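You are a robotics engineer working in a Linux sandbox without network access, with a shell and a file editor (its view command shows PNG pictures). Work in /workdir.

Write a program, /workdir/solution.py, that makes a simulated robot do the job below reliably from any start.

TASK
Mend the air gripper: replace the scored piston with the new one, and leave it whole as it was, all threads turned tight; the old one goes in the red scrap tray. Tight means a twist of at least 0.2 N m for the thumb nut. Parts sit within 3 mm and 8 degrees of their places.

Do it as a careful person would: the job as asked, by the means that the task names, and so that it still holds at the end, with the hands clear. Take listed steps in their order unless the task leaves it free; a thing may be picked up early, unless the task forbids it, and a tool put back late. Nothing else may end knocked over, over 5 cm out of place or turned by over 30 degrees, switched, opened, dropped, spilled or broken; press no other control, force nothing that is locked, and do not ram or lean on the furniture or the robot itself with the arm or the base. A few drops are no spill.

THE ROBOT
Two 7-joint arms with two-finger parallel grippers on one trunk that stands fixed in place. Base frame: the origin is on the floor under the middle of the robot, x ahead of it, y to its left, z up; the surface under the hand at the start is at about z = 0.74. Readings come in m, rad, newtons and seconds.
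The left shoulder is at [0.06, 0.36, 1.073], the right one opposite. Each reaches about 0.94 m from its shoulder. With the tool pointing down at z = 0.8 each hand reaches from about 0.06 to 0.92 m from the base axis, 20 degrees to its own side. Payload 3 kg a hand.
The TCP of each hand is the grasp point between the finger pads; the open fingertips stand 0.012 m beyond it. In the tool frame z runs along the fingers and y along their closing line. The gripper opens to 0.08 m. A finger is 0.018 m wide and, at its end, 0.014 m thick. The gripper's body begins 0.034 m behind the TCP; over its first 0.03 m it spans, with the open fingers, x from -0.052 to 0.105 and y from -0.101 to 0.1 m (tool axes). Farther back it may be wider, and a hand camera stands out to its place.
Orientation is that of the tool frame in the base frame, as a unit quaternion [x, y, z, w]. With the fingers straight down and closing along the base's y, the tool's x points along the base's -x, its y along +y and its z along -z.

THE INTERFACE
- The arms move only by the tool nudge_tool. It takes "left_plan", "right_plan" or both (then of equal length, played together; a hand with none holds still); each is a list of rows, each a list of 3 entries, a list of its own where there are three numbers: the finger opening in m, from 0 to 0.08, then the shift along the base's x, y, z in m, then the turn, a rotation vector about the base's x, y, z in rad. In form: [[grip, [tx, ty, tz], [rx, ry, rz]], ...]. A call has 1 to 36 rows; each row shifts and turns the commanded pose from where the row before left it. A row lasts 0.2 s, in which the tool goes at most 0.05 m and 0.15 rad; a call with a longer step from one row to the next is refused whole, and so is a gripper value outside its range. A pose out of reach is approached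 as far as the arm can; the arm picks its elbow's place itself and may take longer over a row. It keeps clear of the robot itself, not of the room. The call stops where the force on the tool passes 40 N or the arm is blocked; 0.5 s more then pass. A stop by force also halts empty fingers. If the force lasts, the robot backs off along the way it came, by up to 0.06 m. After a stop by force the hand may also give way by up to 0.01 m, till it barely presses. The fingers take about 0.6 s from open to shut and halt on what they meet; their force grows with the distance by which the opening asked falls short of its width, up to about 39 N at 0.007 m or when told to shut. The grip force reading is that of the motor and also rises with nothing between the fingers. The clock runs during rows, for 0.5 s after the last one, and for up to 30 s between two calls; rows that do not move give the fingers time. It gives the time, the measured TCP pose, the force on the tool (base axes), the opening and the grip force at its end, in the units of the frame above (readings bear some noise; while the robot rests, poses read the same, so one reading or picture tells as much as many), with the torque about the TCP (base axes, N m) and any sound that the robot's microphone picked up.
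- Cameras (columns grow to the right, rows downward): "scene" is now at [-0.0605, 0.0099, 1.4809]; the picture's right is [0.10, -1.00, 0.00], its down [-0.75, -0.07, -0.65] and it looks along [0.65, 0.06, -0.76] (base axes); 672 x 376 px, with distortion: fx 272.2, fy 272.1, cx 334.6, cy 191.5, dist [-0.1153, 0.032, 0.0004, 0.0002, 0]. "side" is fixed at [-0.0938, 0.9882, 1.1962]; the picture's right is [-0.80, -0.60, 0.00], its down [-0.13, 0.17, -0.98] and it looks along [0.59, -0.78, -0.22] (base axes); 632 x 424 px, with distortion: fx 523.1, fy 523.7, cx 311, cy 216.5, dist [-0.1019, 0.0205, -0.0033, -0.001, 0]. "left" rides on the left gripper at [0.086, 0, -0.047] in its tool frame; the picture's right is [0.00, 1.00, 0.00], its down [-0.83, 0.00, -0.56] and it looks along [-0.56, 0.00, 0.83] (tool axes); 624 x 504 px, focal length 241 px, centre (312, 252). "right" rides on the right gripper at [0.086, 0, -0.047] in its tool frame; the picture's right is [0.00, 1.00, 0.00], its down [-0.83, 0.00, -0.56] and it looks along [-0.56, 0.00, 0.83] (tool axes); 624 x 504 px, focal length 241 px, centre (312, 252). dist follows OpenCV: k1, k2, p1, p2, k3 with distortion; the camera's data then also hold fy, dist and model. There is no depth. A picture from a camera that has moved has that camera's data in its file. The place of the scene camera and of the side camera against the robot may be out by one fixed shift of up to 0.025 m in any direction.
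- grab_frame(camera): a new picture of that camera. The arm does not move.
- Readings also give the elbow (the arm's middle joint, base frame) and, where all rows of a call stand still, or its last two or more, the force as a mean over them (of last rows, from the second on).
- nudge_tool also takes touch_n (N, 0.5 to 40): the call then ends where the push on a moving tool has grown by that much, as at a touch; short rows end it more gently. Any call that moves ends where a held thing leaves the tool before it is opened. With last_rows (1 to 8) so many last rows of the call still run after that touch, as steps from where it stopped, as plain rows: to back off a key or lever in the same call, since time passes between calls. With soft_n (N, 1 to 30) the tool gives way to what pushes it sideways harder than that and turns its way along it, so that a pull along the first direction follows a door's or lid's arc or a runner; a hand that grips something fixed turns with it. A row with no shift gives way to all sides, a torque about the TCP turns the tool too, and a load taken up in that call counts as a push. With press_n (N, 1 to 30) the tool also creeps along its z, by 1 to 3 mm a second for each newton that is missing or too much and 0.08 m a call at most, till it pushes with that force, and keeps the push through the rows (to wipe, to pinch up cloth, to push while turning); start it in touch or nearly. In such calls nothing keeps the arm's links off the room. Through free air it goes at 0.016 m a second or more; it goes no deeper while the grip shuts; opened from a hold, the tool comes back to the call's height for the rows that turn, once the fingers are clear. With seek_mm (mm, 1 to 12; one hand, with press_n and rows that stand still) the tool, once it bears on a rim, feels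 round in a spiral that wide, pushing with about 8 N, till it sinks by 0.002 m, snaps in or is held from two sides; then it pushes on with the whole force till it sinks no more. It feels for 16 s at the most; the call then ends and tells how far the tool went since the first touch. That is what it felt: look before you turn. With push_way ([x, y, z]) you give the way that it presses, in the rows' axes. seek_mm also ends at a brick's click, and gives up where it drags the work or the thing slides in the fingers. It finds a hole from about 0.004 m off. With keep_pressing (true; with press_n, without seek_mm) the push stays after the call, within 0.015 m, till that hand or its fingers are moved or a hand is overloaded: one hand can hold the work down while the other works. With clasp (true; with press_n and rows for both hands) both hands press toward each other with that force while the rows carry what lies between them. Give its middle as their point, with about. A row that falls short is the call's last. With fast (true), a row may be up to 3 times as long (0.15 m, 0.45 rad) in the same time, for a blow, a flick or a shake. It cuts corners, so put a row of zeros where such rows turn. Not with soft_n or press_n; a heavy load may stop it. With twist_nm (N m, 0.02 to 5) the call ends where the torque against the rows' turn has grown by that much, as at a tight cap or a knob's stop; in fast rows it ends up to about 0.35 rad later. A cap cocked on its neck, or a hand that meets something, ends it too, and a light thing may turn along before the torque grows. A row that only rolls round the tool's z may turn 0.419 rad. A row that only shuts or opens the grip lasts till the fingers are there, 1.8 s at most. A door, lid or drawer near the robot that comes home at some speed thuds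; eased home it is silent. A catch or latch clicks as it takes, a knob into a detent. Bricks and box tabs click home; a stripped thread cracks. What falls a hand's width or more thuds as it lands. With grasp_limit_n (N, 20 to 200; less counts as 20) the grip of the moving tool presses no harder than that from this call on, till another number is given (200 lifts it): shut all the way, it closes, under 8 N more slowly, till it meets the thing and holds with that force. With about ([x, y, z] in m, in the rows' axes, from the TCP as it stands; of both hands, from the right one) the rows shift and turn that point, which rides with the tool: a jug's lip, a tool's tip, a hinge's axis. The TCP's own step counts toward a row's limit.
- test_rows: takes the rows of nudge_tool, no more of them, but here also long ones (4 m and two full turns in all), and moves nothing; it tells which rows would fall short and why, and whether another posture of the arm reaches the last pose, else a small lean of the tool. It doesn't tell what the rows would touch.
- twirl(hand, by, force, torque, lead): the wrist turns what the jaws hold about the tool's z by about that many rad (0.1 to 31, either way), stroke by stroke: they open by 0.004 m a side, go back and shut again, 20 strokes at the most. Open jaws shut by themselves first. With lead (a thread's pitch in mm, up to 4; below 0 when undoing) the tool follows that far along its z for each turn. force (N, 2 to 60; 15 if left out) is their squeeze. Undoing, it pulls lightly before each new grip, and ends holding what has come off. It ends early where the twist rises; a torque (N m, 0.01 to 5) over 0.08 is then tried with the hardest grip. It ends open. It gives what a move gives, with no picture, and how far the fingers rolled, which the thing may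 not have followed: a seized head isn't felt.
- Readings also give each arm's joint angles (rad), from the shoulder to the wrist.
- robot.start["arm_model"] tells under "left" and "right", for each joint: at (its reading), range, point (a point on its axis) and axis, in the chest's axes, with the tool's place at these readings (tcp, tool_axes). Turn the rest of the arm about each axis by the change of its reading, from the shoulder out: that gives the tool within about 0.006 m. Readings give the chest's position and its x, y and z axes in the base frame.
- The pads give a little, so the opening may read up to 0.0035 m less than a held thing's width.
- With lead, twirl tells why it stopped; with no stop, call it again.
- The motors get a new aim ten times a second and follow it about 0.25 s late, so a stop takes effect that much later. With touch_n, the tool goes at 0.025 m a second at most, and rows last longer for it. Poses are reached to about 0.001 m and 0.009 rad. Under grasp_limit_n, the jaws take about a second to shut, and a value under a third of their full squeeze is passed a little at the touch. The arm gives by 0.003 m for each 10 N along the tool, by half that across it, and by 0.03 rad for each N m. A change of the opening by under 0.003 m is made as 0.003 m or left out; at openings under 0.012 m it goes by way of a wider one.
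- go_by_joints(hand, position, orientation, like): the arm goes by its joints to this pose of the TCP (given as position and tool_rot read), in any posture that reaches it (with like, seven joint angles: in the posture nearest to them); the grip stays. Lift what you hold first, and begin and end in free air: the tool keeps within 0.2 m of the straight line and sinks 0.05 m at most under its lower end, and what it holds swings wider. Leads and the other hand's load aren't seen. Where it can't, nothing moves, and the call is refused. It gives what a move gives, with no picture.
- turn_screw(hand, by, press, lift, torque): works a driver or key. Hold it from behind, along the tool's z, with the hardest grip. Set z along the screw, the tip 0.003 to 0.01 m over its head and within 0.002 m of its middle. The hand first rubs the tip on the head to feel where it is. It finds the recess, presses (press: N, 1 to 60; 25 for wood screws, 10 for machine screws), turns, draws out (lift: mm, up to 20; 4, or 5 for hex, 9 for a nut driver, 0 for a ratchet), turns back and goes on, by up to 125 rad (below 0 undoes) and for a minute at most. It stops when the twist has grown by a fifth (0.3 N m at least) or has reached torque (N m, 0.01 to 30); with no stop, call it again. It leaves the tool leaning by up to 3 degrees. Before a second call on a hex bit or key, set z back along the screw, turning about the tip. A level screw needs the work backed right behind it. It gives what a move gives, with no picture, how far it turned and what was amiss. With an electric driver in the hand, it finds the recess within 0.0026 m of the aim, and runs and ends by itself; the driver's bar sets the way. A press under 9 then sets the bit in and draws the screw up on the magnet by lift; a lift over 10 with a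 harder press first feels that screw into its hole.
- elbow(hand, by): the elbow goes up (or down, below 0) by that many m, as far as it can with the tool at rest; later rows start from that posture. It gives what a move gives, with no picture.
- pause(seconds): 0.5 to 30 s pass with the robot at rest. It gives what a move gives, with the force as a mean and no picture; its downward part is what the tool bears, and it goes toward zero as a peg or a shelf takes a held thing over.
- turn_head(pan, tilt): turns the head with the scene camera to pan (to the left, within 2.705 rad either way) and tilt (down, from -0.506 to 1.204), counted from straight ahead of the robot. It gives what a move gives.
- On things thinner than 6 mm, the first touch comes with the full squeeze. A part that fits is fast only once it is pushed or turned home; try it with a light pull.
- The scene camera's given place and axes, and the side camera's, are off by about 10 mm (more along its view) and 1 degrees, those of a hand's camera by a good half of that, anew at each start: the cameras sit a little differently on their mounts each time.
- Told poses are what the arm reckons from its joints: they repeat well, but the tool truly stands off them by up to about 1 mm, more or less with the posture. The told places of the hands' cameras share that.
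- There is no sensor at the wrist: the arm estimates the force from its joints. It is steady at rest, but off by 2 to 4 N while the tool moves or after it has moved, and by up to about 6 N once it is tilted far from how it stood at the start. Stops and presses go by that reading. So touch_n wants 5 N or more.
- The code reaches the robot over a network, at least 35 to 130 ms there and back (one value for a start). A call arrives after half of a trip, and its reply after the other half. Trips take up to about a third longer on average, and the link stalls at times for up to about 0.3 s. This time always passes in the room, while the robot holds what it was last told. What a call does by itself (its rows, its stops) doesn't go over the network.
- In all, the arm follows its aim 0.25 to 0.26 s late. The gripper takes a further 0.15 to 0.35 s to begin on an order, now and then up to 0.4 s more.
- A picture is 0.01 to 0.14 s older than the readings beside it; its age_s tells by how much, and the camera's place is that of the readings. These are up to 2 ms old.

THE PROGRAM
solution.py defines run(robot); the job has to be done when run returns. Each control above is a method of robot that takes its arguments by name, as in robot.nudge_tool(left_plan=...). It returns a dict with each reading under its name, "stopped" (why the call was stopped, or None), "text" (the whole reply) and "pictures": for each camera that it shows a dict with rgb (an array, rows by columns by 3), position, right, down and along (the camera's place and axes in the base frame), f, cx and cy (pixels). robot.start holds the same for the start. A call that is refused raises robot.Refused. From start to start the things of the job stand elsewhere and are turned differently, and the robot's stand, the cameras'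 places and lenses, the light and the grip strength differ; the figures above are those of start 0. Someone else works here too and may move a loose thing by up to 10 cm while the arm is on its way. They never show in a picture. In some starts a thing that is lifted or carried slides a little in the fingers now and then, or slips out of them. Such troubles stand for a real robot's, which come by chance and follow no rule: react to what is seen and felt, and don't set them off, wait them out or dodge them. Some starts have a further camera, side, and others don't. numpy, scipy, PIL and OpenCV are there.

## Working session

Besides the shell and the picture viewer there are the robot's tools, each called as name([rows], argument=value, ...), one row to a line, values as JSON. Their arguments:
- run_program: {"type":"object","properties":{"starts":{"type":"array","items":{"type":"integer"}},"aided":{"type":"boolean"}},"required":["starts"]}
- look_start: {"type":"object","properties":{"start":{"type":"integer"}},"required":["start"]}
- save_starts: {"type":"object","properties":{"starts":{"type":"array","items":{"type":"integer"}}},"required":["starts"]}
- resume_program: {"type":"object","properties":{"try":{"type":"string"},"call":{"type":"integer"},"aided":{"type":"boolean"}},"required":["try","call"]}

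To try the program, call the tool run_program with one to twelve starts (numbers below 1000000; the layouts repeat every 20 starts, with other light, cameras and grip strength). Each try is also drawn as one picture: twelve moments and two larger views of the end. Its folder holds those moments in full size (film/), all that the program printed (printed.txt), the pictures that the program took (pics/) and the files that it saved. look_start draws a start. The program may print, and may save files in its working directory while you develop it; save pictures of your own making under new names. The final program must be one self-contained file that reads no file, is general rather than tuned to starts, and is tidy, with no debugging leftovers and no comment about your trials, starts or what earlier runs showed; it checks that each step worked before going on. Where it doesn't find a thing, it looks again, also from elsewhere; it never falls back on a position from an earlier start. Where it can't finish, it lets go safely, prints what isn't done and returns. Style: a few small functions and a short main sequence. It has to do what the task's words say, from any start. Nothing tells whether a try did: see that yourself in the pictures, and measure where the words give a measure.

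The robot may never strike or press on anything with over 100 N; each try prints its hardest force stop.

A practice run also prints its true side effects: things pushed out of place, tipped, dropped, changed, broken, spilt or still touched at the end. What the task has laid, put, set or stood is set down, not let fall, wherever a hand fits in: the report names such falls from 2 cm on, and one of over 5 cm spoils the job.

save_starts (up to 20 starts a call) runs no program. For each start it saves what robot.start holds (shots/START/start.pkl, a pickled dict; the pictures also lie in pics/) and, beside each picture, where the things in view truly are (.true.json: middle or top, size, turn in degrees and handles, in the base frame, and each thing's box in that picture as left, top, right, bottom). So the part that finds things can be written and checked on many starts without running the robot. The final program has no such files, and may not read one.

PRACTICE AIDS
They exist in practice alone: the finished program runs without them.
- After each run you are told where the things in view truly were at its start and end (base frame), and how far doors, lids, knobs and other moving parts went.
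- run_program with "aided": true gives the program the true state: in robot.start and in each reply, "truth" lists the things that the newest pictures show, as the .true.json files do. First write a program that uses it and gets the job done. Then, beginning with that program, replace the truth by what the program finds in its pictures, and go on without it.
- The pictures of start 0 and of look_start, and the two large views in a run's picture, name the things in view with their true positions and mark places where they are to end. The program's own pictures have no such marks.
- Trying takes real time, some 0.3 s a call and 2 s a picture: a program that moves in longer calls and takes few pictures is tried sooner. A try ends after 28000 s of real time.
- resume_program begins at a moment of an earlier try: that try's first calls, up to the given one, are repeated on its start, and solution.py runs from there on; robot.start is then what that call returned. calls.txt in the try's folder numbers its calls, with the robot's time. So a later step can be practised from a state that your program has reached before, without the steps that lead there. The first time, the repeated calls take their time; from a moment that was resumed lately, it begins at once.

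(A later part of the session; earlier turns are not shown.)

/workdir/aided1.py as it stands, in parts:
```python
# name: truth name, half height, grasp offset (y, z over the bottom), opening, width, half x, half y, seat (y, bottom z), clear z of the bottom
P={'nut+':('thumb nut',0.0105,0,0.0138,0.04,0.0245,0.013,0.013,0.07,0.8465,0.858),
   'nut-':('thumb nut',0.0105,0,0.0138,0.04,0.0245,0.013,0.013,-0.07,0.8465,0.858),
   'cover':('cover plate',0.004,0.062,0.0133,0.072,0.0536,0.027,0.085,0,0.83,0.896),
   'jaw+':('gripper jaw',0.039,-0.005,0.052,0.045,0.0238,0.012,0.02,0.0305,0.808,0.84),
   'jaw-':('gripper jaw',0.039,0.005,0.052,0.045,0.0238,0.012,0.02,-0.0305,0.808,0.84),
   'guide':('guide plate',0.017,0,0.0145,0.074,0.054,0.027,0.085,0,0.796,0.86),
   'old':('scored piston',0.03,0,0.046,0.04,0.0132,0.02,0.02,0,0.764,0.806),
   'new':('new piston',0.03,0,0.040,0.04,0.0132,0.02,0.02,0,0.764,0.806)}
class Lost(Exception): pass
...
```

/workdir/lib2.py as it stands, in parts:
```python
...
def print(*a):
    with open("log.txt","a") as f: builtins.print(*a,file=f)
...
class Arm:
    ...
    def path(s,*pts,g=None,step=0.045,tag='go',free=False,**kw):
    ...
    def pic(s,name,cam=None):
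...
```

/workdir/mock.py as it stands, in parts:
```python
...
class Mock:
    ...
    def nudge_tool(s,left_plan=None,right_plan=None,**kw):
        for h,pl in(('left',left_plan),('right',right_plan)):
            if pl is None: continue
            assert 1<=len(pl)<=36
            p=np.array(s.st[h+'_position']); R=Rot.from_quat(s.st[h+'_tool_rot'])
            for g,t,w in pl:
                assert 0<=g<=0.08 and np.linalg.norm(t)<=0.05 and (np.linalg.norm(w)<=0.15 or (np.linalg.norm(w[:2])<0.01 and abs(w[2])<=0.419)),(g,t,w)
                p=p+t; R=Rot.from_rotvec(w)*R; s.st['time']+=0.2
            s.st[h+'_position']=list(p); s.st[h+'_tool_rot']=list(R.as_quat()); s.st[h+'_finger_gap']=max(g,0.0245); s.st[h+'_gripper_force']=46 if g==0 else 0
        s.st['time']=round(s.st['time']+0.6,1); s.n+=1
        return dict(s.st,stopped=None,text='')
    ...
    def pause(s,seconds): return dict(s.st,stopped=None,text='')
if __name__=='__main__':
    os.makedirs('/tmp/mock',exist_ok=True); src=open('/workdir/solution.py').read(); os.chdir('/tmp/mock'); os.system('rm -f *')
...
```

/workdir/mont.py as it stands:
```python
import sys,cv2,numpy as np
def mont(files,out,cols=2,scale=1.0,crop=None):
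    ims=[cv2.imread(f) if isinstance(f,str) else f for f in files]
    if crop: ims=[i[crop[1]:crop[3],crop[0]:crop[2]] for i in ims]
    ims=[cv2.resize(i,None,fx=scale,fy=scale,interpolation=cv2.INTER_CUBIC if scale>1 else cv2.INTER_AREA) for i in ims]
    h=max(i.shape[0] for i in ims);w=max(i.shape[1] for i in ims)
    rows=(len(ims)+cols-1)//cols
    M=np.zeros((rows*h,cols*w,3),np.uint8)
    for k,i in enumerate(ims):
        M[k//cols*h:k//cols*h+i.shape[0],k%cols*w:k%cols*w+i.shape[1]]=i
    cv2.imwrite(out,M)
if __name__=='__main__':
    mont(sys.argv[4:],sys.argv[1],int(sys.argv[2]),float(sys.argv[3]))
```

View /workdir/v/a.png

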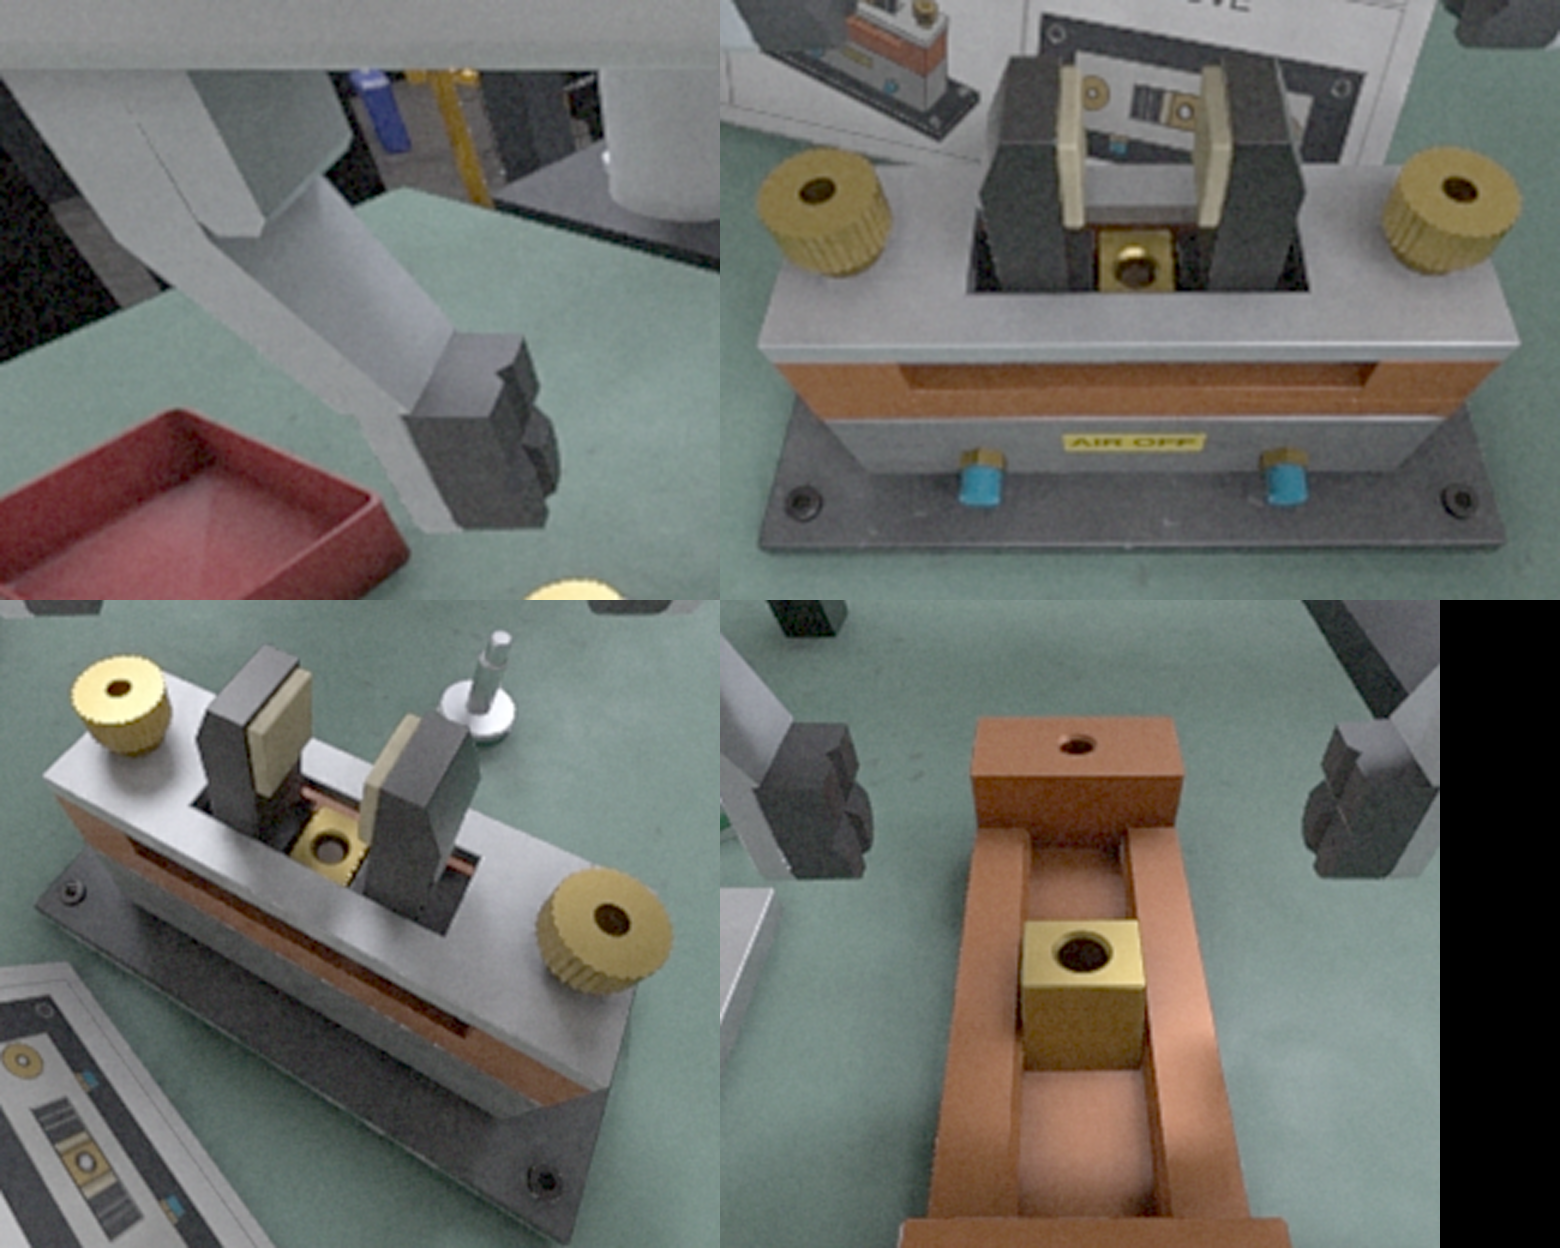

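```bash
cd /workdir && cat > vis.py <<'E'
import numpy as np, cv2
from scipy.spatial import ConvexHull
from scipy.spatial.transform import Rotation
TABLE=0.74
def pose(position=(0,0,0), turn=(0,0,0)):
    T=np.eye(4); T[:3,:3]=Rotation.from_rotvec(turn).as_matrix(); T[:3,3]=position
    return T
def apply(T,pts): return np.asarray(pts)@T[:3,:3].T+T[:3,3]
def inv(T): return np.linalg.inv(T)
def prism(x,outline): return [(s,y,z) for s in (x if isinstance(x,tuple) else (-x,x)) for y,z in outline]
def box(x,y,z):
    y=y if isinstance(y,tuple) else (-y,y)
    return prism(x,[(b,c) for b in y for c in z])
def rod(r,z,y=0,x=0,n=20): return [(x+r*np.cos(a),y+r*np.sin(a),h) for a in np.arange(n)*2*np.pi/n for h in z]
def twice(*pieces): return [np.array(p)*(s,s,1) for p in pieces for s in (1,-1)]
class Shape:
    def __init__(s,*pieces):
        s.corners=[np.array(p,float)/1000 for p in pieces]
        hulls=[ConvexHull(c) for c in s.corners]
        planes=[np.unique(h.equations.round(6),axis=0) for h in hulls]
        s.planes=np.vstack(planes); s.first=np.cumsum([0]+[len(p) for p in planes[:-1]])
        rows=[]
        for h in hulls:
            for f,(tri,nb) in enumerate(zip(h.simplices,h.neighbors)):
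                for k in range(3):
                    n1,n2=h.equations[[f,nb[k]],:3]
                    if nb[k]>f and n1@n2<0.999:
                        a,b=h.points[np.delete(tri,k)]; L=np.linalg.norm(b-a); n=max(1,int(L/0.002))
                        rows+=[(a+(b-a)*(i+0.5)/n,(b-a)/L,n1,n2) for i in range(n)]
        p,t,n1,n2=np.array(rows).transpose(1,0,2)
        bare=np.all([s.distance(p+0.0003*d/np.linalg.norm(d,axis=1)[:,None]+0.00005*(n1+n2))>0 for d in (n1-n2,n2-n1,n1+n2)],axis=0)
        s.points,s.tangents,s.n1,s.n2=p[bare],t[bare],n1[bare],n2[bare]
    def distance(s,pts):
        return np.maximum.reduceat(pts@s.planes[:,:3].T+s.planes[:,3],s.first,axis=1).min(axis=1)
    def hides(s,eye,pts):
        a=s.planes[:,:3]@eye+s.planes[:,3]; b=pts@s.planes[:,:3].T+s.planes[:,3]+0.0002
        a=a+0.0002
        t=a/np.where(a==b,1e-12,a-b)
        enter=np.maximum.reduceat(np.where(a>0,np.where(b>0,1,t),0),s.first,axis=1)
        leave=np.minimum.reduceat(np.where(b>0,np.where(a>0,0,t),1),s.first,axis=1)
        return (enter<leave).any(axis=1)
class View:
    def __init__(s,pic,mount=np.eye(4)):
        s.told=np.eye(4); s.told[:3]=np.array([pic[k] for k in('right','down','along','position')]).T
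        s.T=s.told@mount
        s.f,s.c=pic['f'],np.array([pic['cx'],pic['cy']])
        s.rgb=pic['rgb']; s.img=np.sqrt(cv2.GaussianBlur(pic['rgb'].astype(np.float32),(0,0),0.7)+4)
    def project(s,pts):
        q=apply(inv(s.T),pts)
        return q[...,:2]/np.maximum(q[...,2:],1e-3)*s.f+s.c
    def edges(s,shape,T,others=()):
        eye=apply(inv(T),s.T[:3,3]); ray=shape.points-eye
        f1,f2=(ray*shape.n1).sum(1)<0,(ray*shape.n2).sum(1)<0
        keep=(f1!=f2)|(f1&((shape.n1*shape.n2).sum(1)<0.85))
        p=apply(T,shape.points[keep]); t=shape.tangents[keep]@T[:3,:3].T; rim=(f1!=f2)[keep]
        uv=s.project(p); ok=((uv>4)&(uv<np.array(s.rgb.shape[1::-1])-5)).all(1)
        for sh,To in [(shape,T),*others]:
            ok&=~sh.hides(apply(inv(To),s.T[:3,3]),apply(inv(To),p))
        d=s.project(p+1e-4*t)-uv; n=d[:,::-1]*(1,-1)/np.linalg.norm(d,axis=1)[:,None]
        return p[ok],uv[ok],n[ok],rim[ok]
    def profile(s,uv,n,reach):
        k=np.arange(-reach-1,reach+1.01,0.5)
        at=(uv[:,None]+k[:,None]*n[:,None]).astype(np.float32)
        t=n[:,None,::-1].astype(np.float32)*np.float32((1,-1))
        c=sum(cv2.remap(s.img,at+j*t,None,cv2.INTER_LINEAR,borderMode=cv2.BORDER_REPLICATE) for j in(-1,0,1))/3
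        return np.linalg.norm(c[:,4:]-c[:,:-4],axis=2)
def peaks(g,reach):
    k=np.arange(g.shape[1])*0.5-reach
    top=np.zeros(g.shape,bool); top[:,1:-1]=(g[:,1:-1]>=g[:,:-2])&(g[:,1:-1]>g[:,2:])
    w=top*np.minimum(g,2.0)*np.exp(-0.5*(k/(0.6*reach))**2)
    j=np.clip(w.argmax(1),1,g.shape[1]-2); i=np.arange(len(g))
    a,b,c=g[i,j-1],g[i,j],g[i,j+1]
    off=k[j]+0.25*(a-c)/np.minimum(a-2*b+c,-1e-6)
    return np.where(top[i,j],off,0),top[i,j]*np.clip(b-0.25,0,1)
E
cat > models.py <<'E'
from vis import *
D=dict(bx=45,by=110,bz=8,wall=22,ch=13,end=57,sx=13,sy=37.5,nr=13,hub=8,hz=7,
       j0=-10.5,j1=3.5,jc=-0.5,jz=65,ft=14,pz0=54,pz1=77,px=10,p0=-13.5,fb=-10.5,
       dr=19.5,dz=12,rr=7,rz=47,tr=5,wt=9,wb=18)
def build(d):
    d=type('D',(),d); M={}
    M['body']=Shape(box(d.bx,d.by,(0,d.bz)),box(27,85,(d.bz,56)),*twice(rod(4,(56,110),70,n=12)))
    M['guide']=Shape(box(27,85,(0,12)),*twice(box((d.ch,27),d.end,(12,d.wall)),box(27,(d.end,85),(12,34))))
    M['cover']=Shape(*twice(box((d.sx,27),d.sy,(0,8)),box(27,(d.sy,85),(0,8))))
    M['nut']=Shape(rod(d.hub,(0,d.hz)),rod(d.nr,(d.hz,21)))
    M['jaw']=Shape(prism(12,[(d.fb,0),(19.5,0),(19.5,d.ft),(-19.5,d.ft)]),prism(12,[(d.j0,d.ft),(d.j1,d.ft),(d.j1,d.jz),(d.jc,78),(d.j0,78)]),box(d.px,(d.p0,d.j0),(d.pz0,d.pz1)))
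    M['piston']=Shape(rod(d.dr,(0,d.dz)),rod(d.rr,(d.dz,d.rz),n=12),rod(d.tr,(d.rz,60),n=12))
    M['wedge']=Shape(prism(12,[(-d.wb,0),(d.wb,0),(d.wt,17),(-d.wt,17)]))
    return M
M=build(D)
def tpose(t,h):
    return pose(t['centre'],(0,0,np.radians(t['yaw']+90)))@pose((0,0,-h/2))
NAMES={'thumb nut':('nut',.021),'cover plate':('cover',.008),'guide plate':('guide',.034),'gripper jaw':('jaw',.078),'new piston':('piston',.06),'scored piston':('piston',.06),'brass wedge':('wedge',.017)}
def things(pic,G):
    out=[('body',pose((*G,TABLE)))]
    for t in pic['truth']:
        if t['name'] in NAMES and t['tilt']<3:
            n,h=NAMES[t['name']]; T=tpose(t,h)
            if n=='jaw': T=T@pose(turn=(0,0,np.pi))
            out.append((n,T))
    return out
def seated(G,M=None):
    A=pose((*G,TABLE))
    return [('body',A),('guide',A@pose((0,0,.056))),('cover',A@pose((0,0,.09))),('wedge',A@pose((0,0,.0712))),
      ('nut',A@pose((0,.07,.098))),('nut',A@pose((0,-.07,.098))),('jaw',A@pose((0,.0305,.068))),('jaw',A@pose((0,-.0305,.068),(0,0,np.pi)))]
def overlay(v,items,M=M,s=2,crop=None,extra=()):
    im=cv2.resize((255*(v.rgb[:,:,::-1]/255.)**0.6).astype(np.uint8),None,fx=s,fy=s,interpolation=cv2.INTER_CUBIC)
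    sc=[(M[n] if isinstance(n,str) else n,T) for n,T in items]
    for sh,T in sc:
        p,uv,n,rim=v.edges(sh,T,sc+list(extra))
        for q,r in zip(uv,rim): cv2.circle(im,tuple(np.round(((q+0.5)*s-0.5)*16).astype(int)),16,(0,0,255) if r else (255,0,255),-1,cv2.LINE_AA,4)
    im=im[::-1,::-1]
    if crop: im=im[int(crop[1]*s):int(crop[3]*s),int(crop[0]*s):int(crop[2]*s)]
    return im.copy()
E
cat > cal0.py <<'E'
from models import *
import pickle,glob,sys
def load(s,pat): return [pickle.load(open(f,'rb')) for f in sorted(glob.glob(f'runs/011_start{s}/{pat}.pkl'))]
def getG(s):
    p=load(s,'002*')[0]; return np.round([t for t in p['truth'] if t['name']=='cover plate'][0]['centre'][:2],2)
def calib(s,M=M,use=('body','guide','cover','nut')):
    G=getG(s); views=[View(p) for p in load(s,'00[234]*')]; it=seated(G); sc=[(M[n],T) for n,T in it]
    mount=np.eye(4)
    for reach in (14,12,10,8,6,4,3,2,2):
        A=[];b=[];W=[]
        for v in views:
            v.T=v.told@mount
            for n,T in it:
                if n not in use: continue
                p,uv,nn,rim=v.edges(M[n],T,sc)
                if not len(p): continue
                off,w=peaks(v.profile(uv,nn,reach),reach)
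                J=[]
                for k in range(6):
                    e=np.zeros(6); e[k]=1e-4; v.T=v.told@mount@pose(e[:3],e[3:]); J.append(((v.project(p)-uv)*nn).sum(1)/1e-4)
                v.T=v.told@mount
                A.append(np.array(J).T); b.append(off); W.append(w)
        A=np.vstack(A);b=np.hstack(b);W=np.hstack(W); x=np.zeros(6)
        for k in range(8):
            w=W/(1+((b-A@x)/(0.25*reach))**2)**2
            x=np.linalg.solve(A.T@(A*w[:,None])+np.diag([1/.005**2]*3+[1/.01**2]*3),A.T@(w*b))
        mount=mount@pose(x[:3],x[3:])
    r=b-A@x
    for v in views: v.T=v.told@mount
    return mount,views,it,(np.sqrt((w*r*r).sum()/w.sum()),(np.abs(r)<1)[W>0.3].mean())
if __name__=='__main__':
    out={}
    for s in (0,2,3,5,6,8,10,13,14,15,17,19):
        m,views,it,q=calib(s); out[s]=m
        print(s,np.round(m[:3,3]*1000,1),np.round(np.degrees(Rotation.from_matrix(m[:3,:3]).as_rotvec()),2),np.round(q,2),views[0].f,views[0].c)
        if s==15: cv2.imwrite('v/a.png',np.vstack([overlay(views[0],it,s=4,crop=(170,160,470,360)),overlay(views[2],it,s=4,crop=(180,170,480,450))]))
    pickle.dump(out,open('mounts.pkl','wb'))
E
time python3 cal0.py
```

```text
0 [ 9.5 26.2  1.2] [ 7.66 -2.1  -0.2 ] [0.3  0.77] 240.9 [312. 252.]
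2 [ 3.8 -1.3 -7.9] [-1.01 -0.58 -0.41] [0.25 0.85] 240.9 [312. 252.]
3 [-0.1 -1.   1.4] [ 0.1  -1.26  0.18] [0.3  0.85] 240.9 [312. 252.]
5 [-10.8  18.7  13.5] [ 6.2   2.91 -0.15] [0.26 0.77] 240.9 [312. 252.]
6 [ 3.8 -1.5 -3.5] [-2.64 -0.54 -0.17] [0.25 0.69] 240.9 [312. 252.]
8 [ 3.2 -0.9  0.6] [-1.35 -1.65 -0.13] [0.3  0.82] 240.9 [312. 252.]
10 [ -6.3 -15.8   0. ] [-3.74  0.86  0.07] [0.32 0.77] 240.9 [312. 252.]
13 [ 4.  -2.8  2.2] [-2.31 -0.29  0.01] [0.26 0.81] 240.9 [312. 252.]
14 [ 7.5 -8.7 -5. ] [-1.41 -0.46  0.13] [0.27 0.82] 240.9 [312. 252.]
15 [ 6.1 -5.7 -0.6] [-3.2  -0.07  0.28] [0.26 0.74] 240.9 [312. 252.]
17 [ 2.6 -2.7 -8.8] [-0.81 -1.36 -0.12] [0.31 0.81] 240.9 [312. 252.]
19 [  5.9  -4.5 -10.9] [-2.62 -1.77 -0.24] [0.26 0.8 ] 240.9 [312. 252.]
real	0m5.230s
user	0m5.289s
sys	0m0.095s
```

View /workdir/v/a.png

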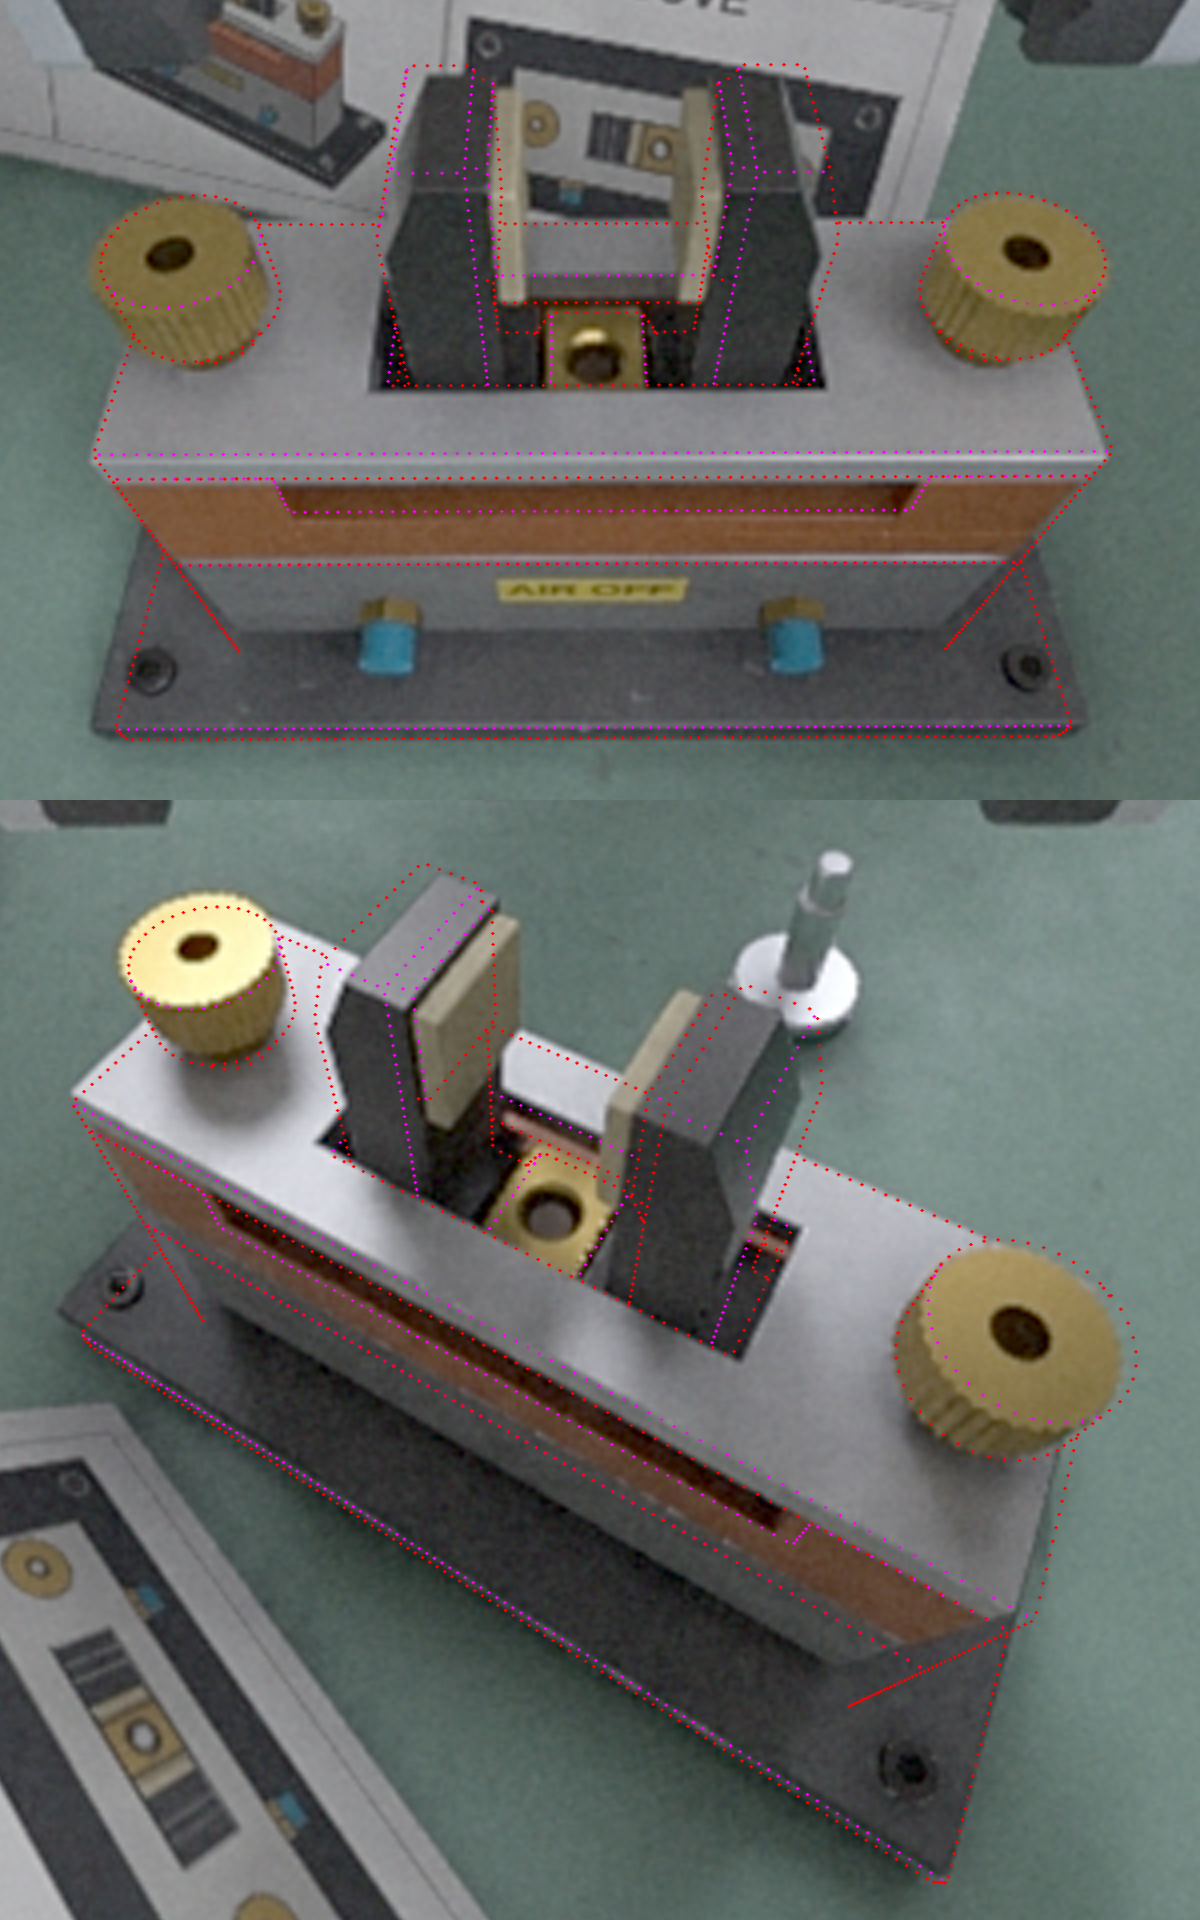

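```bash
cd /workdir && cat > cal1.py <<'E'
from models import *
import pickle,glob,sys
def load(s,pat,run='011'): return [pickle.load(open(f,'rb')) for f in sorted(glob.glob(f'runs/{run}_start{s}/{pat}.pkl'))]
def getG(s):
    p=load(s,'002*')[0]; return np.round([t for t in p['truth'] if t['name']=='cover plate'][0]['centre'][:2],2)
def jac(v,p,n):
    q=apply(inv(v.T),p); z=q[:,2:]
    g=np.hstack([n,-(n*q[:,:2]).sum(1)[:,None]/z])*v.f/z
    return -np.hstack([g,np.cross(q,g)])
def calib(views,its,mount,M=M,use=('guide','cover','nut'),reaches=(10,8,6,4,3,2,2),sig=(.006,.008)):
    for reach in reaches:
        A=[];b=[];W=[]
        for v,it in zip(views,its):
            v.T=v.told@mount; sc=[(M[n],T) for n,T in it]
            for n,T in it:
                if n not in use: continue
                p,uv,nn,rim=v.edges(M[n],T,sc)
                if not len(p): continue
                off,w=peaks(v.profile(uv,nn,reach),reach)
                A.append(jac(v,p,nn)); b.append(off); W.append(w)
        A=np.vstack(A);b=np.hstack(b);W=np.hstack(W); x=np.zeros(6)
        x0=np.r_[mount[:3,3],Rotation.from_matrix(mount[:3,:3]).as_rotvec()]; P=np.diag([1/sig[0]**2]*3+[1/sig[1]**2]*3)*(reach*reach)
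        for k in range(8):
            w=W/(1+((b-A@x)/(0.3*reach))**2)**2
            x=np.linalg.solve(A.T@(A*w[:,None])+P,A.T@(w*b)-P@x0)
        mount=mount@pose(x[:3],x[3:])
    r=b-A@x
    for v in views: v.T=v.told@mount
    return mount,(W*np.exp(-r*r/0.5)).mean()
def fmt(m): return f"{np.round(m[:3,3]*1000,1)} {np.round(np.degrees(Rotation.from_matrix(m[:3,:3]).as_rotvec()),2)}"
S=(0,2,3,5,6,8,10,13,14,15,17,19)
if __name__=='__main__':
    out={}; rng=np.random.default_rng(0)
    for s in S:
        G=getG(s); views=[View(p) for p in load(s,'00[1234]*')]; its=[seated(G)]*4
        res=[calib(views,its,pose(rng.normal(size=3)*0.004*(k>0)),reaches=(8,6,4,3,2)) for k in range(10)]
        m=max(res,key=lambda r:r[1])[0]
        m,q=calib(views,its,m,reaches=(3,2,2,2)); out[s]=m
        print(s,fmt(m),round(q,3),np.round(sorted(r[1] for r in res)[::-1][:6],2))
    pickle.dump(out,open('mounts.pkl','wb'))
E
time python3 cal1.py; python3 - <<'E'
import sys; sys.path.insert(0,'/workdir')
import os; os.chdir('/workdir')
from cal1 import *
mo=pickle.load(open('mounts.pkl','rb')); s=15; it=seated(getG(s)); views=[View(p,mo[s]) for p in load(s,'00[234]*')]
cv2.imwrite('v/a.png',np.vstack([overlay(views[0],it,s=4,crop=(170,160,470,360)),overlay(views[2],it,s=4,crop=(180,170,480,450))]))
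E
```

```text
0 [7.2 4.  8.7] [-0.31 -0.41  0.05] 0.49 [0.49 0.32 0.32 0.28 0.24 0.23]
2 [ 0.1  1.9 -9. ] [ 0.05  0.59 -0.26] 0.58 [0.58 0.58 0.58 0.58 0.58 0.58]
3 [-4.6 -1.1  0.6] [0.16 0.07 0.3 ] 0.457 [0.46 0.46 0.46 0.46 0.46 0.46]
5 [-4.2  1.7 11.5] [-0.08  0.3  -0.7 ] 0.451 [0.45 0.45 0.45 0.45 0.35 0.35]
6 [ 2.5  7.2 -4.3] [-0.05 -0.16 -0.06] 0.373 [0.38 0.37 0.27 0.23 0.22 0.22]
8 [-2.9  1.3 -0.7] [-0.62  0.23  0.17] 0.476 [0.47 0.47 0.42 0.42 0.42 0.42]
10 [-3.6 -7.2 -0.6] [-0.85  0.15 -0.12] 0.458 [0.46 0.45 0.45 0.45 0.45 0.45]
13 [3.5 2.7 0.3] [-0.63 -0.12 -0.01] 0.502 [0.51 0.51 0.51 0.5  0.23 0.22]
14 [ 4.5 -4.7 -6.4] [-0.15  0.52  0.27] 0.567 [0.57 0.57 0.57 0.46 0.32 0.3 ]
15 [7.7 2.6 0.2] [-0.23 -0.4   0.24] 0.473 [0.48 0.48 0.47 0.3  0.28 0.25]
17 [ -0.7   2.1 -10.5] [ 0.68 -0.33 -0.01] 0.551 [0.55 0.55 0.55 0.55 0.55 0.55]
19 [ 1.4  2.  -9.2] [-0.16 -0.23  0.1 ] 0.464 [0.47 0.47 0.47 0.47 0.47 0.47]
real	0m21.644s
user	0m21.745s
sys	0m0.072s
```

View /workdir/v/a.png

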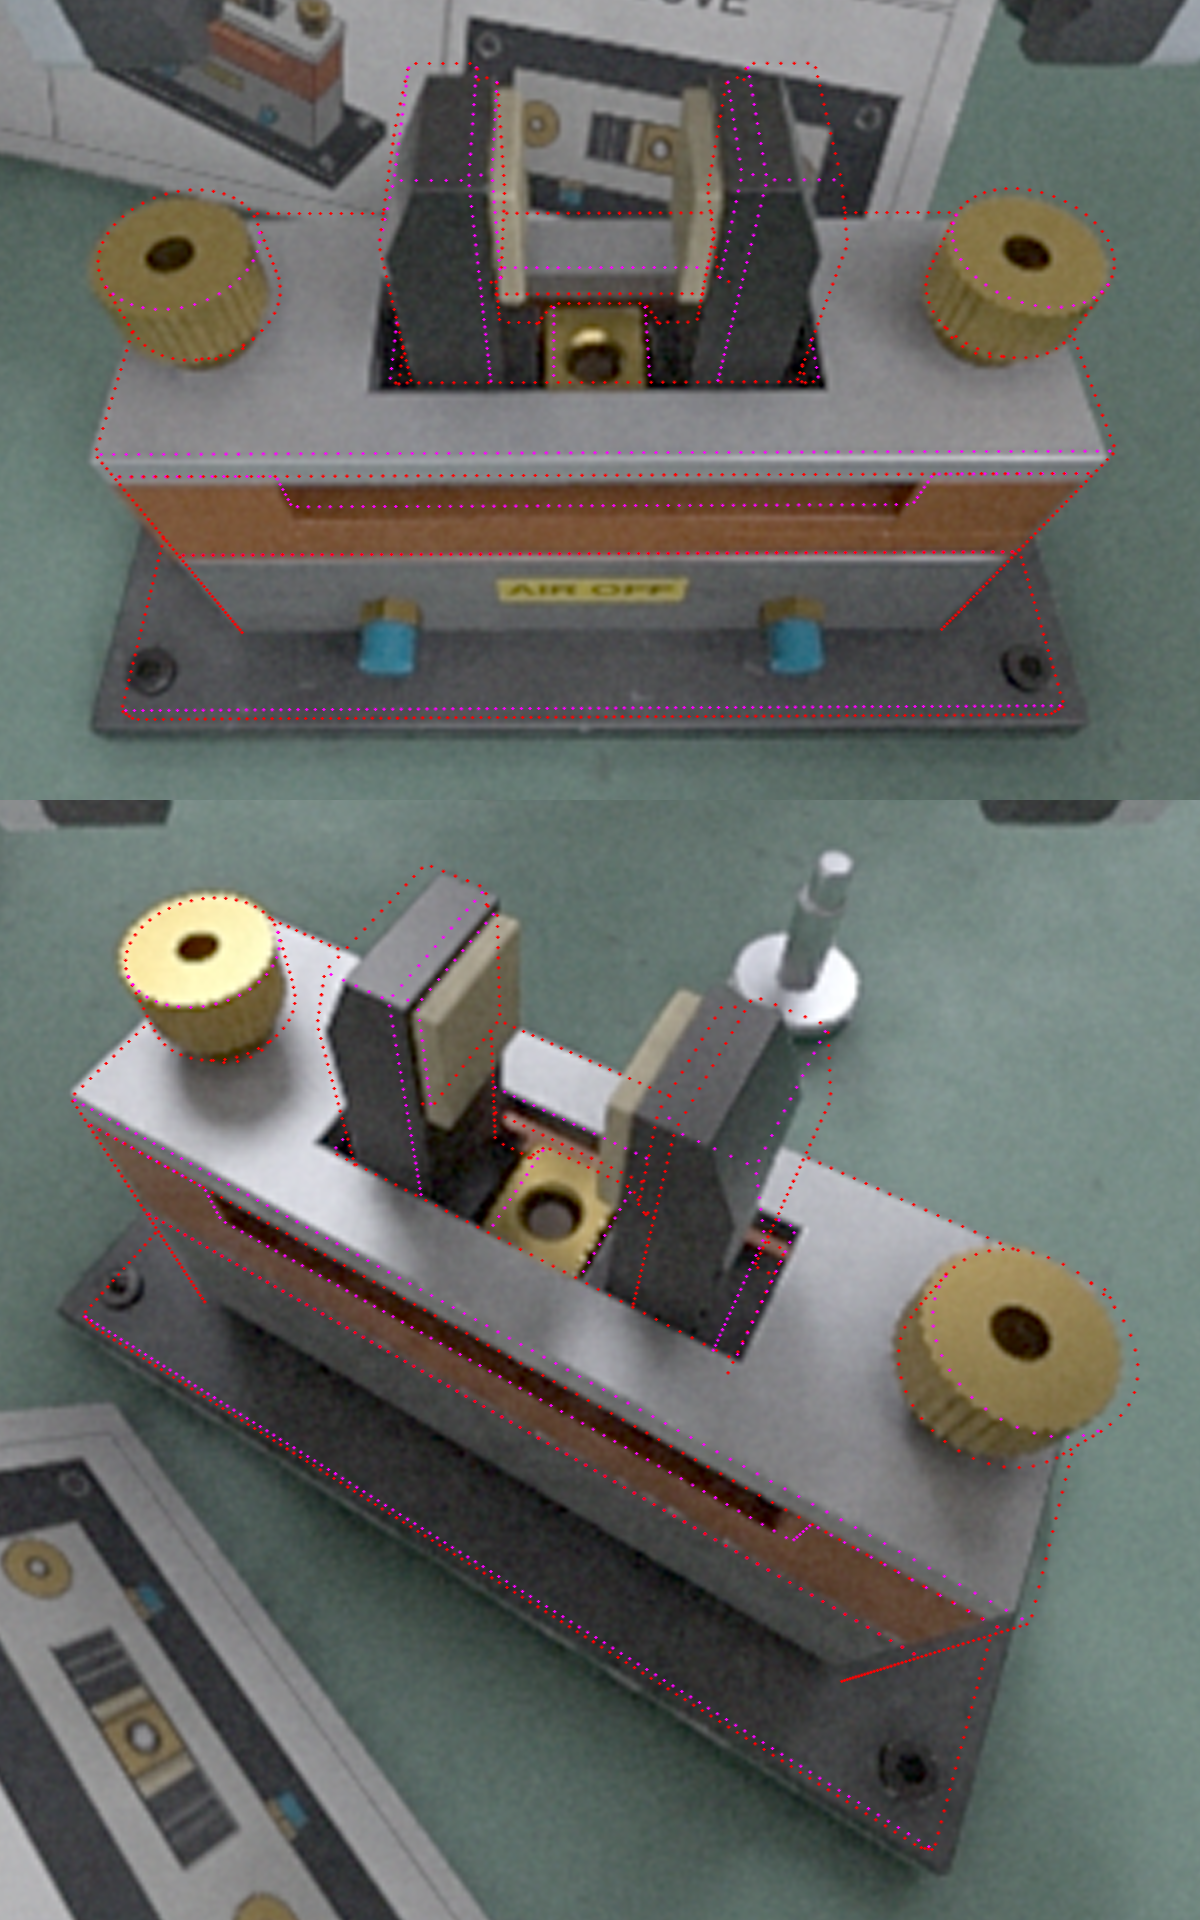

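```bash
cd /workdir && python3 - <<'E'
import re
s=open('models.py').read()
s=s.replace("""D=dict(bx=45,by=110,bz=8,wall=22,ch=13,end=57,sx=13,sy=37.5,nr=13,hub=8,hz=7,
       j0=-10.5,j1=3.5,jc=-0.5,jz=65,ft=14,pz0=54,pz1=77,px=10,p0=-13.5,fb=-10.5,
       dr=19.5,dz=12,rr=7,rz=47,tr=5,wt=9,wb=18)""","""D=dict(bx=50,by=115,bz=8,wall=21,ch=13,end=55,sx=13,sy=40,nr=13,hub=8,hz=7,
       j0=-13.5,j1=1.5,jc=-3.5,jz=65,ft=14,pz0=56,pz1=77,px=10,p0=-16.5,fb=-10.5,
       dr=19.5,dz=12,rr=7,rz=47,tr=5,wt=9,wb=18)
import json,os
if os.path.exists('/workdir/dims.json'): D.update(json.load(open('/workdir/dims.json')))""")
open('models.py','w').write(s)
E
cat > dims.py <<'E'
from cal1 import *
import json
mo=pickle.load(open('mounts.pkl','rb'))
def fitpart(v,M,it,i,dofs=(0,1,5),reaches=(4,3,2)):
    n,T=it[i]
    for reach in reaches:
        it[i]=(n,T); sc=[(M[k],Tk) for k,Tk in it]
        p,uv,nn,rim=v.edges(M[n],T,sc)
        if len(p)<10: return
        off,W=peaks(v.profile(uv,nn,reach),reach)
        g=-jac(v,p,nn)[:,:3]@v.T[:3,:3].T@T[:3,:3]; q=apply(inv(T),p); A=np.hstack([g,np.cross(q,g)])[:,dofs]; x=np.zeros(len(dofs))
        for k in range(6):
            w=W/(1+((off-A@x)/(0.3*reach))**2)**2
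            x=np.linalg.solve(A.T@(A*w[:,None])+np.diag(np.array([1e6]*3+[1e4]*3)[list(dofs)]),A.T@(w*off))
        e=np.zeros(6); e[list(dofs)]=x; T=T@pose(e[:3],e[3:])
    it[i]=(n,T)
def score(data,M,name):
    tot=0;N=0
    for v,it in data:
        sc=[(M[k],T) for k,T in it]
        for k,T in it:
            if k!=name: continue
            p,uv,nn,rim=v.edges(M[k],T,sc)
            if len(p): g=v.profile(uv,nn,0); tot+=np.minimum(g,3).sum(); N+=len(g)
    return tot/N
if __name__=='__main__':
    data=[]
    for s in (2,14,17,15):
        G=getG(s)
        for p in load(s,'00[234]*')+load(s,'*look_cover')[:1]+load(s,'*look_jaw*')+load(s,'*look_guide')+load(s,'*left_*'):
            v=View(p,mo[s]); it=things(p,G)
            if not any(k in('guide','cover') for k,T in it): continue
            m,q=calib([v],[it],mo[s],M,reaches=(4,3,2,2),use=('guide','cover'),sig=(.02,.008))
            if np.linalg.norm(m[:3,3]-mo[s][:3,3])<0.003: data.append((v,it))
    print(len(data)); pickle.dump(data,open('/tmp/data.pkl','wb'))
    own=dict(body='bx by bz',guide='wall ch end',cover='sx sy',nut='nr hub hz',jaw='j0 j1 jc jz ft pz0 pz1 px p0 fb',piston='dr dz rr rz tr',wedge='wt wb')
    for name,keys in own.items():
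        sub=[d for d in data if any(k==name for k,T in d[1])][::2]
        for k in keys.split():
            vals=D[k]+np.arange(-3,3.1,0.5); sc=[]
            for x in vals:
                try: sc.append(score(sub,build({**D,k:x}),name))
                except Exception: sc.append(0)
            D[k]=float(vals[np.argmax(sc)]); print(name,k,D[k],np.round(sc,2),flush=True)
    json.dump(D,open('dims.json','w'))
E
time python3 dims.py 2>&1 | grep -v Warn | cut -c1-120
```

```text
Traceback (most recent call last):
  File "/workdir/dims.py", line 33, in <module>
    m,q=calib([v],[it],mo[s],M,reaches=(4,3,2,2),use=('guide','cover'),sig=(.02,.008))
        ~~~~~^^^^^^^^^^^^^^^^^^^^^^^^^^^^^^^^^^^^^^^^^^^^^^^^^^^^^^^^^^^^^^^^^^^^^^^^^
  File "/workdir/cal1.py", line 21, in calib
    A=np.vstack(A);b=np.hstack(b);W=np.hstack(W); x=np.zeros(6)
ValueError: need at least one array to concatenate
real	0m0.685s
user	0m0.840s
sys	0m0.051s
```

```bash
cd /workdir && sed -i "s/            if not any(k in('guide','cover') for k,T in it): continue/            if sum(len(v.edges(M[k],T,[(M[a],b) for a,b in it])[0]) for k,T in it if k in('guide','cover'))<120: continue/" dims.py && time python3 dims.py 2>&1 | grep -v Warn | cut -c1-120
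```

```text
43
body bx 48.5 [0.99 1.04 1.07 1.12 1.11 1.1  1.07 1.03 0.97 0.91 0.83 0.76 0.78]
body by 114.0 [1.1  1.13 1.14 1.14 1.15 1.14 1.12 1.11 1.09 1.09 1.09 1.09 1.09]
body bz 10.5 [1.07 1.08 1.09 1.1  1.11 1.13 1.15 1.18 1.23 1.26 1.29 1.29 1.27]
guide wall 20.0 [1.65 1.68 1.7  1.72 1.72 1.72 1.71 1.7  1.67 1.64 1.61 1.57 1.53]
guide ch 13.5 [1.6  1.61 1.62 1.64 1.66 1.69 1.72 1.75 1.71 1.64 1.54 1.47 1.45]
guide end 55.0 [1.59 1.59 1.61 1.62 1.65 1.7  1.75 1.73 1.73 1.71 1.67 1.63 1.6 ]
cover sx 13.5 [1.9  1.93 1.96 2.02 2.11 2.2  2.27 2.3  2.28 2.15 2.01 1.88 1.81]
cover sy 40.5 [2.2  2.19 2.21 2.24 2.27 2.29 2.3  2.3  2.28 2.24 2.19 2.16 2.15]
nut nr 12.5 [0.94 1.09 1.28 1.49 1.69 1.81 1.74 1.57 1.36 1.15 0.97 0.84 0.74]
nut hub 8.5 [1.75 1.76 1.77 1.77 1.78 1.8  1.81 1.81 1.79 1.76 1.72 1.69 1.65]
nut hz 8.5 [1.77 1.79 1.8  1.8  1.8  1.81 1.81 1.8  1.81 1.81 1.8  1.78 1.76]
jaw j0 -15.5 [0.   1.46 1.49 1.48 1.48 1.47 1.48 1.44 1.4  1.36 1.34 1.31 1.28]
jaw j1 1.5 [1.44 1.45 1.45 1.46 1.47 1.48 1.49 1.49 1.47 1.46 1.44 1.42 1.41]
jaw jc -4.0 [1.43 1.45 1.47 1.48 1.5  1.5  1.49 1.46 1.44 1.43 1.42 1.41 1.4 ]
jaw jz 62.0 [1.51 1.51 1.51 1.51 1.51 1.5  1.5  1.5  1.5  1.5  1.49 1.49 1.49]
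jaw ft 17.0 [1.51 1.51 1.51 1.5  1.51 1.51 1.51 1.51 1.51 1.52 1.53 1.54 1.56]
jaw pz0 59.0 [1.55 1.56 1.56 1.56 1.56 1.56 1.56 1.56 1.57 1.57 1.57 1.57 1.57]
jaw pz1 77.5 [1.54 1.56 1.56 1.56 1.55 1.56 1.57 1.58 1.57 1.57 1.56 1.51 1.51]
jaw px 11.5 [1.55 1.55 1.54 1.55 1.55 1.56 1.58 1.61 1.65 1.66 1.62 1.56 1.52]
jaw p0 -15.0 [1.58 1.6  1.6  1.63 1.64 1.65 1.66 1.65 0.   1.7  1.7  1.7  1.7 ]
jaw fb -10.5 [1.64 1.65 1.65 1.65 1.66 1.68 1.7  1.69 1.68 1.69 1.69 1.69 1.69]
piston dr 19.5 [1.41 1.48 1.55 1.64 1.71 1.75 1.76 1.73 1.66 1.55 1.42 1.3  1.23]
piston dz 12.5 [1.69 1.69 1.7  1.71 1.72 1.74 1.76 1.77 1.76 1.73 1.71 1.69 1.66]
piston rr 7.0 [1.55 1.58 1.65 1.66 1.71 1.77 1.77 1.71 1.57 1.44 1.37 1.35 1.33]
piston rz 47.0 [1.73 1.74 1.74 1.74 1.76 1.76 1.77 1.76 1.76 1.75 1.74 1.74 1.74]
piston tr 4.5 [1.66 1.7  1.74 1.76 1.78 1.78 1.77 1.74 1.71 1.67 1.65 1.61 1.49]
wedge wt 9.0 [1.39 1.36 1.41 1.51 1.66 1.82 1.88 1.87 1.76 1.61 1.48 1.39 1.35]
wedge wb 18.5 [1.77 1.76 1.79 1.85 1.88 1.89 1.88 1.94 1.9  1.88 1.89 1.88 1.87]
real	0m38.404s
user	0m38.111s
sys	0m0.468s
```

```bash
cd /workdir && python3 - <<'E'
import json
D=json.load(open('dims.json')); D.update(bx=50,by=116,bz=10,j0=-13.5,p0=-16.5,j1=1.5,jc=-4,jz=63,ft=19,pz0=57,pz1=77.5,px=11,nr=12.5,hz=7,sy=40.3,sx=13.4)
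json.dump(D,open('dims.json','w'))
E
python3 - <<'E'
import os,sys; os.chdir('/workdir'); sys.path.insert(0,'.')
from dims import *
from mont import mont
s=14; G=getG(s); ims=[]
for pat,crop in (('002*',(170,140,470,350)),('004*',(170,200,470,440)),('*023_left_jaw-',(200,60,500,300)),('*019_left_jaw+',(200,30,420,270))):
    p=load(s,pat)[0]; v=View(p,mo[s]); it=things(p,G)
    if pat[0]=='0': calib([v],[it],mo[s],M,reaches=(4,3,2,2),use=('guide','cover'),sig=(.02,.008))
    ims.append(overlay(v,it,s=3,crop=crop))
H=max(i.shape[0] for i in ims);W=max(i.shape[1] for i in ims)
ims=[np.pad(i,((0,H-i.shape[0]),(0,W-i.shape[1]),(0,0))) for i in ims]
cv2.imwrite('v/a.png',np.vstack([np.hstack(ims[:2]),np.hstack(ims[2:])]))
E
```

```text
(no output)
```

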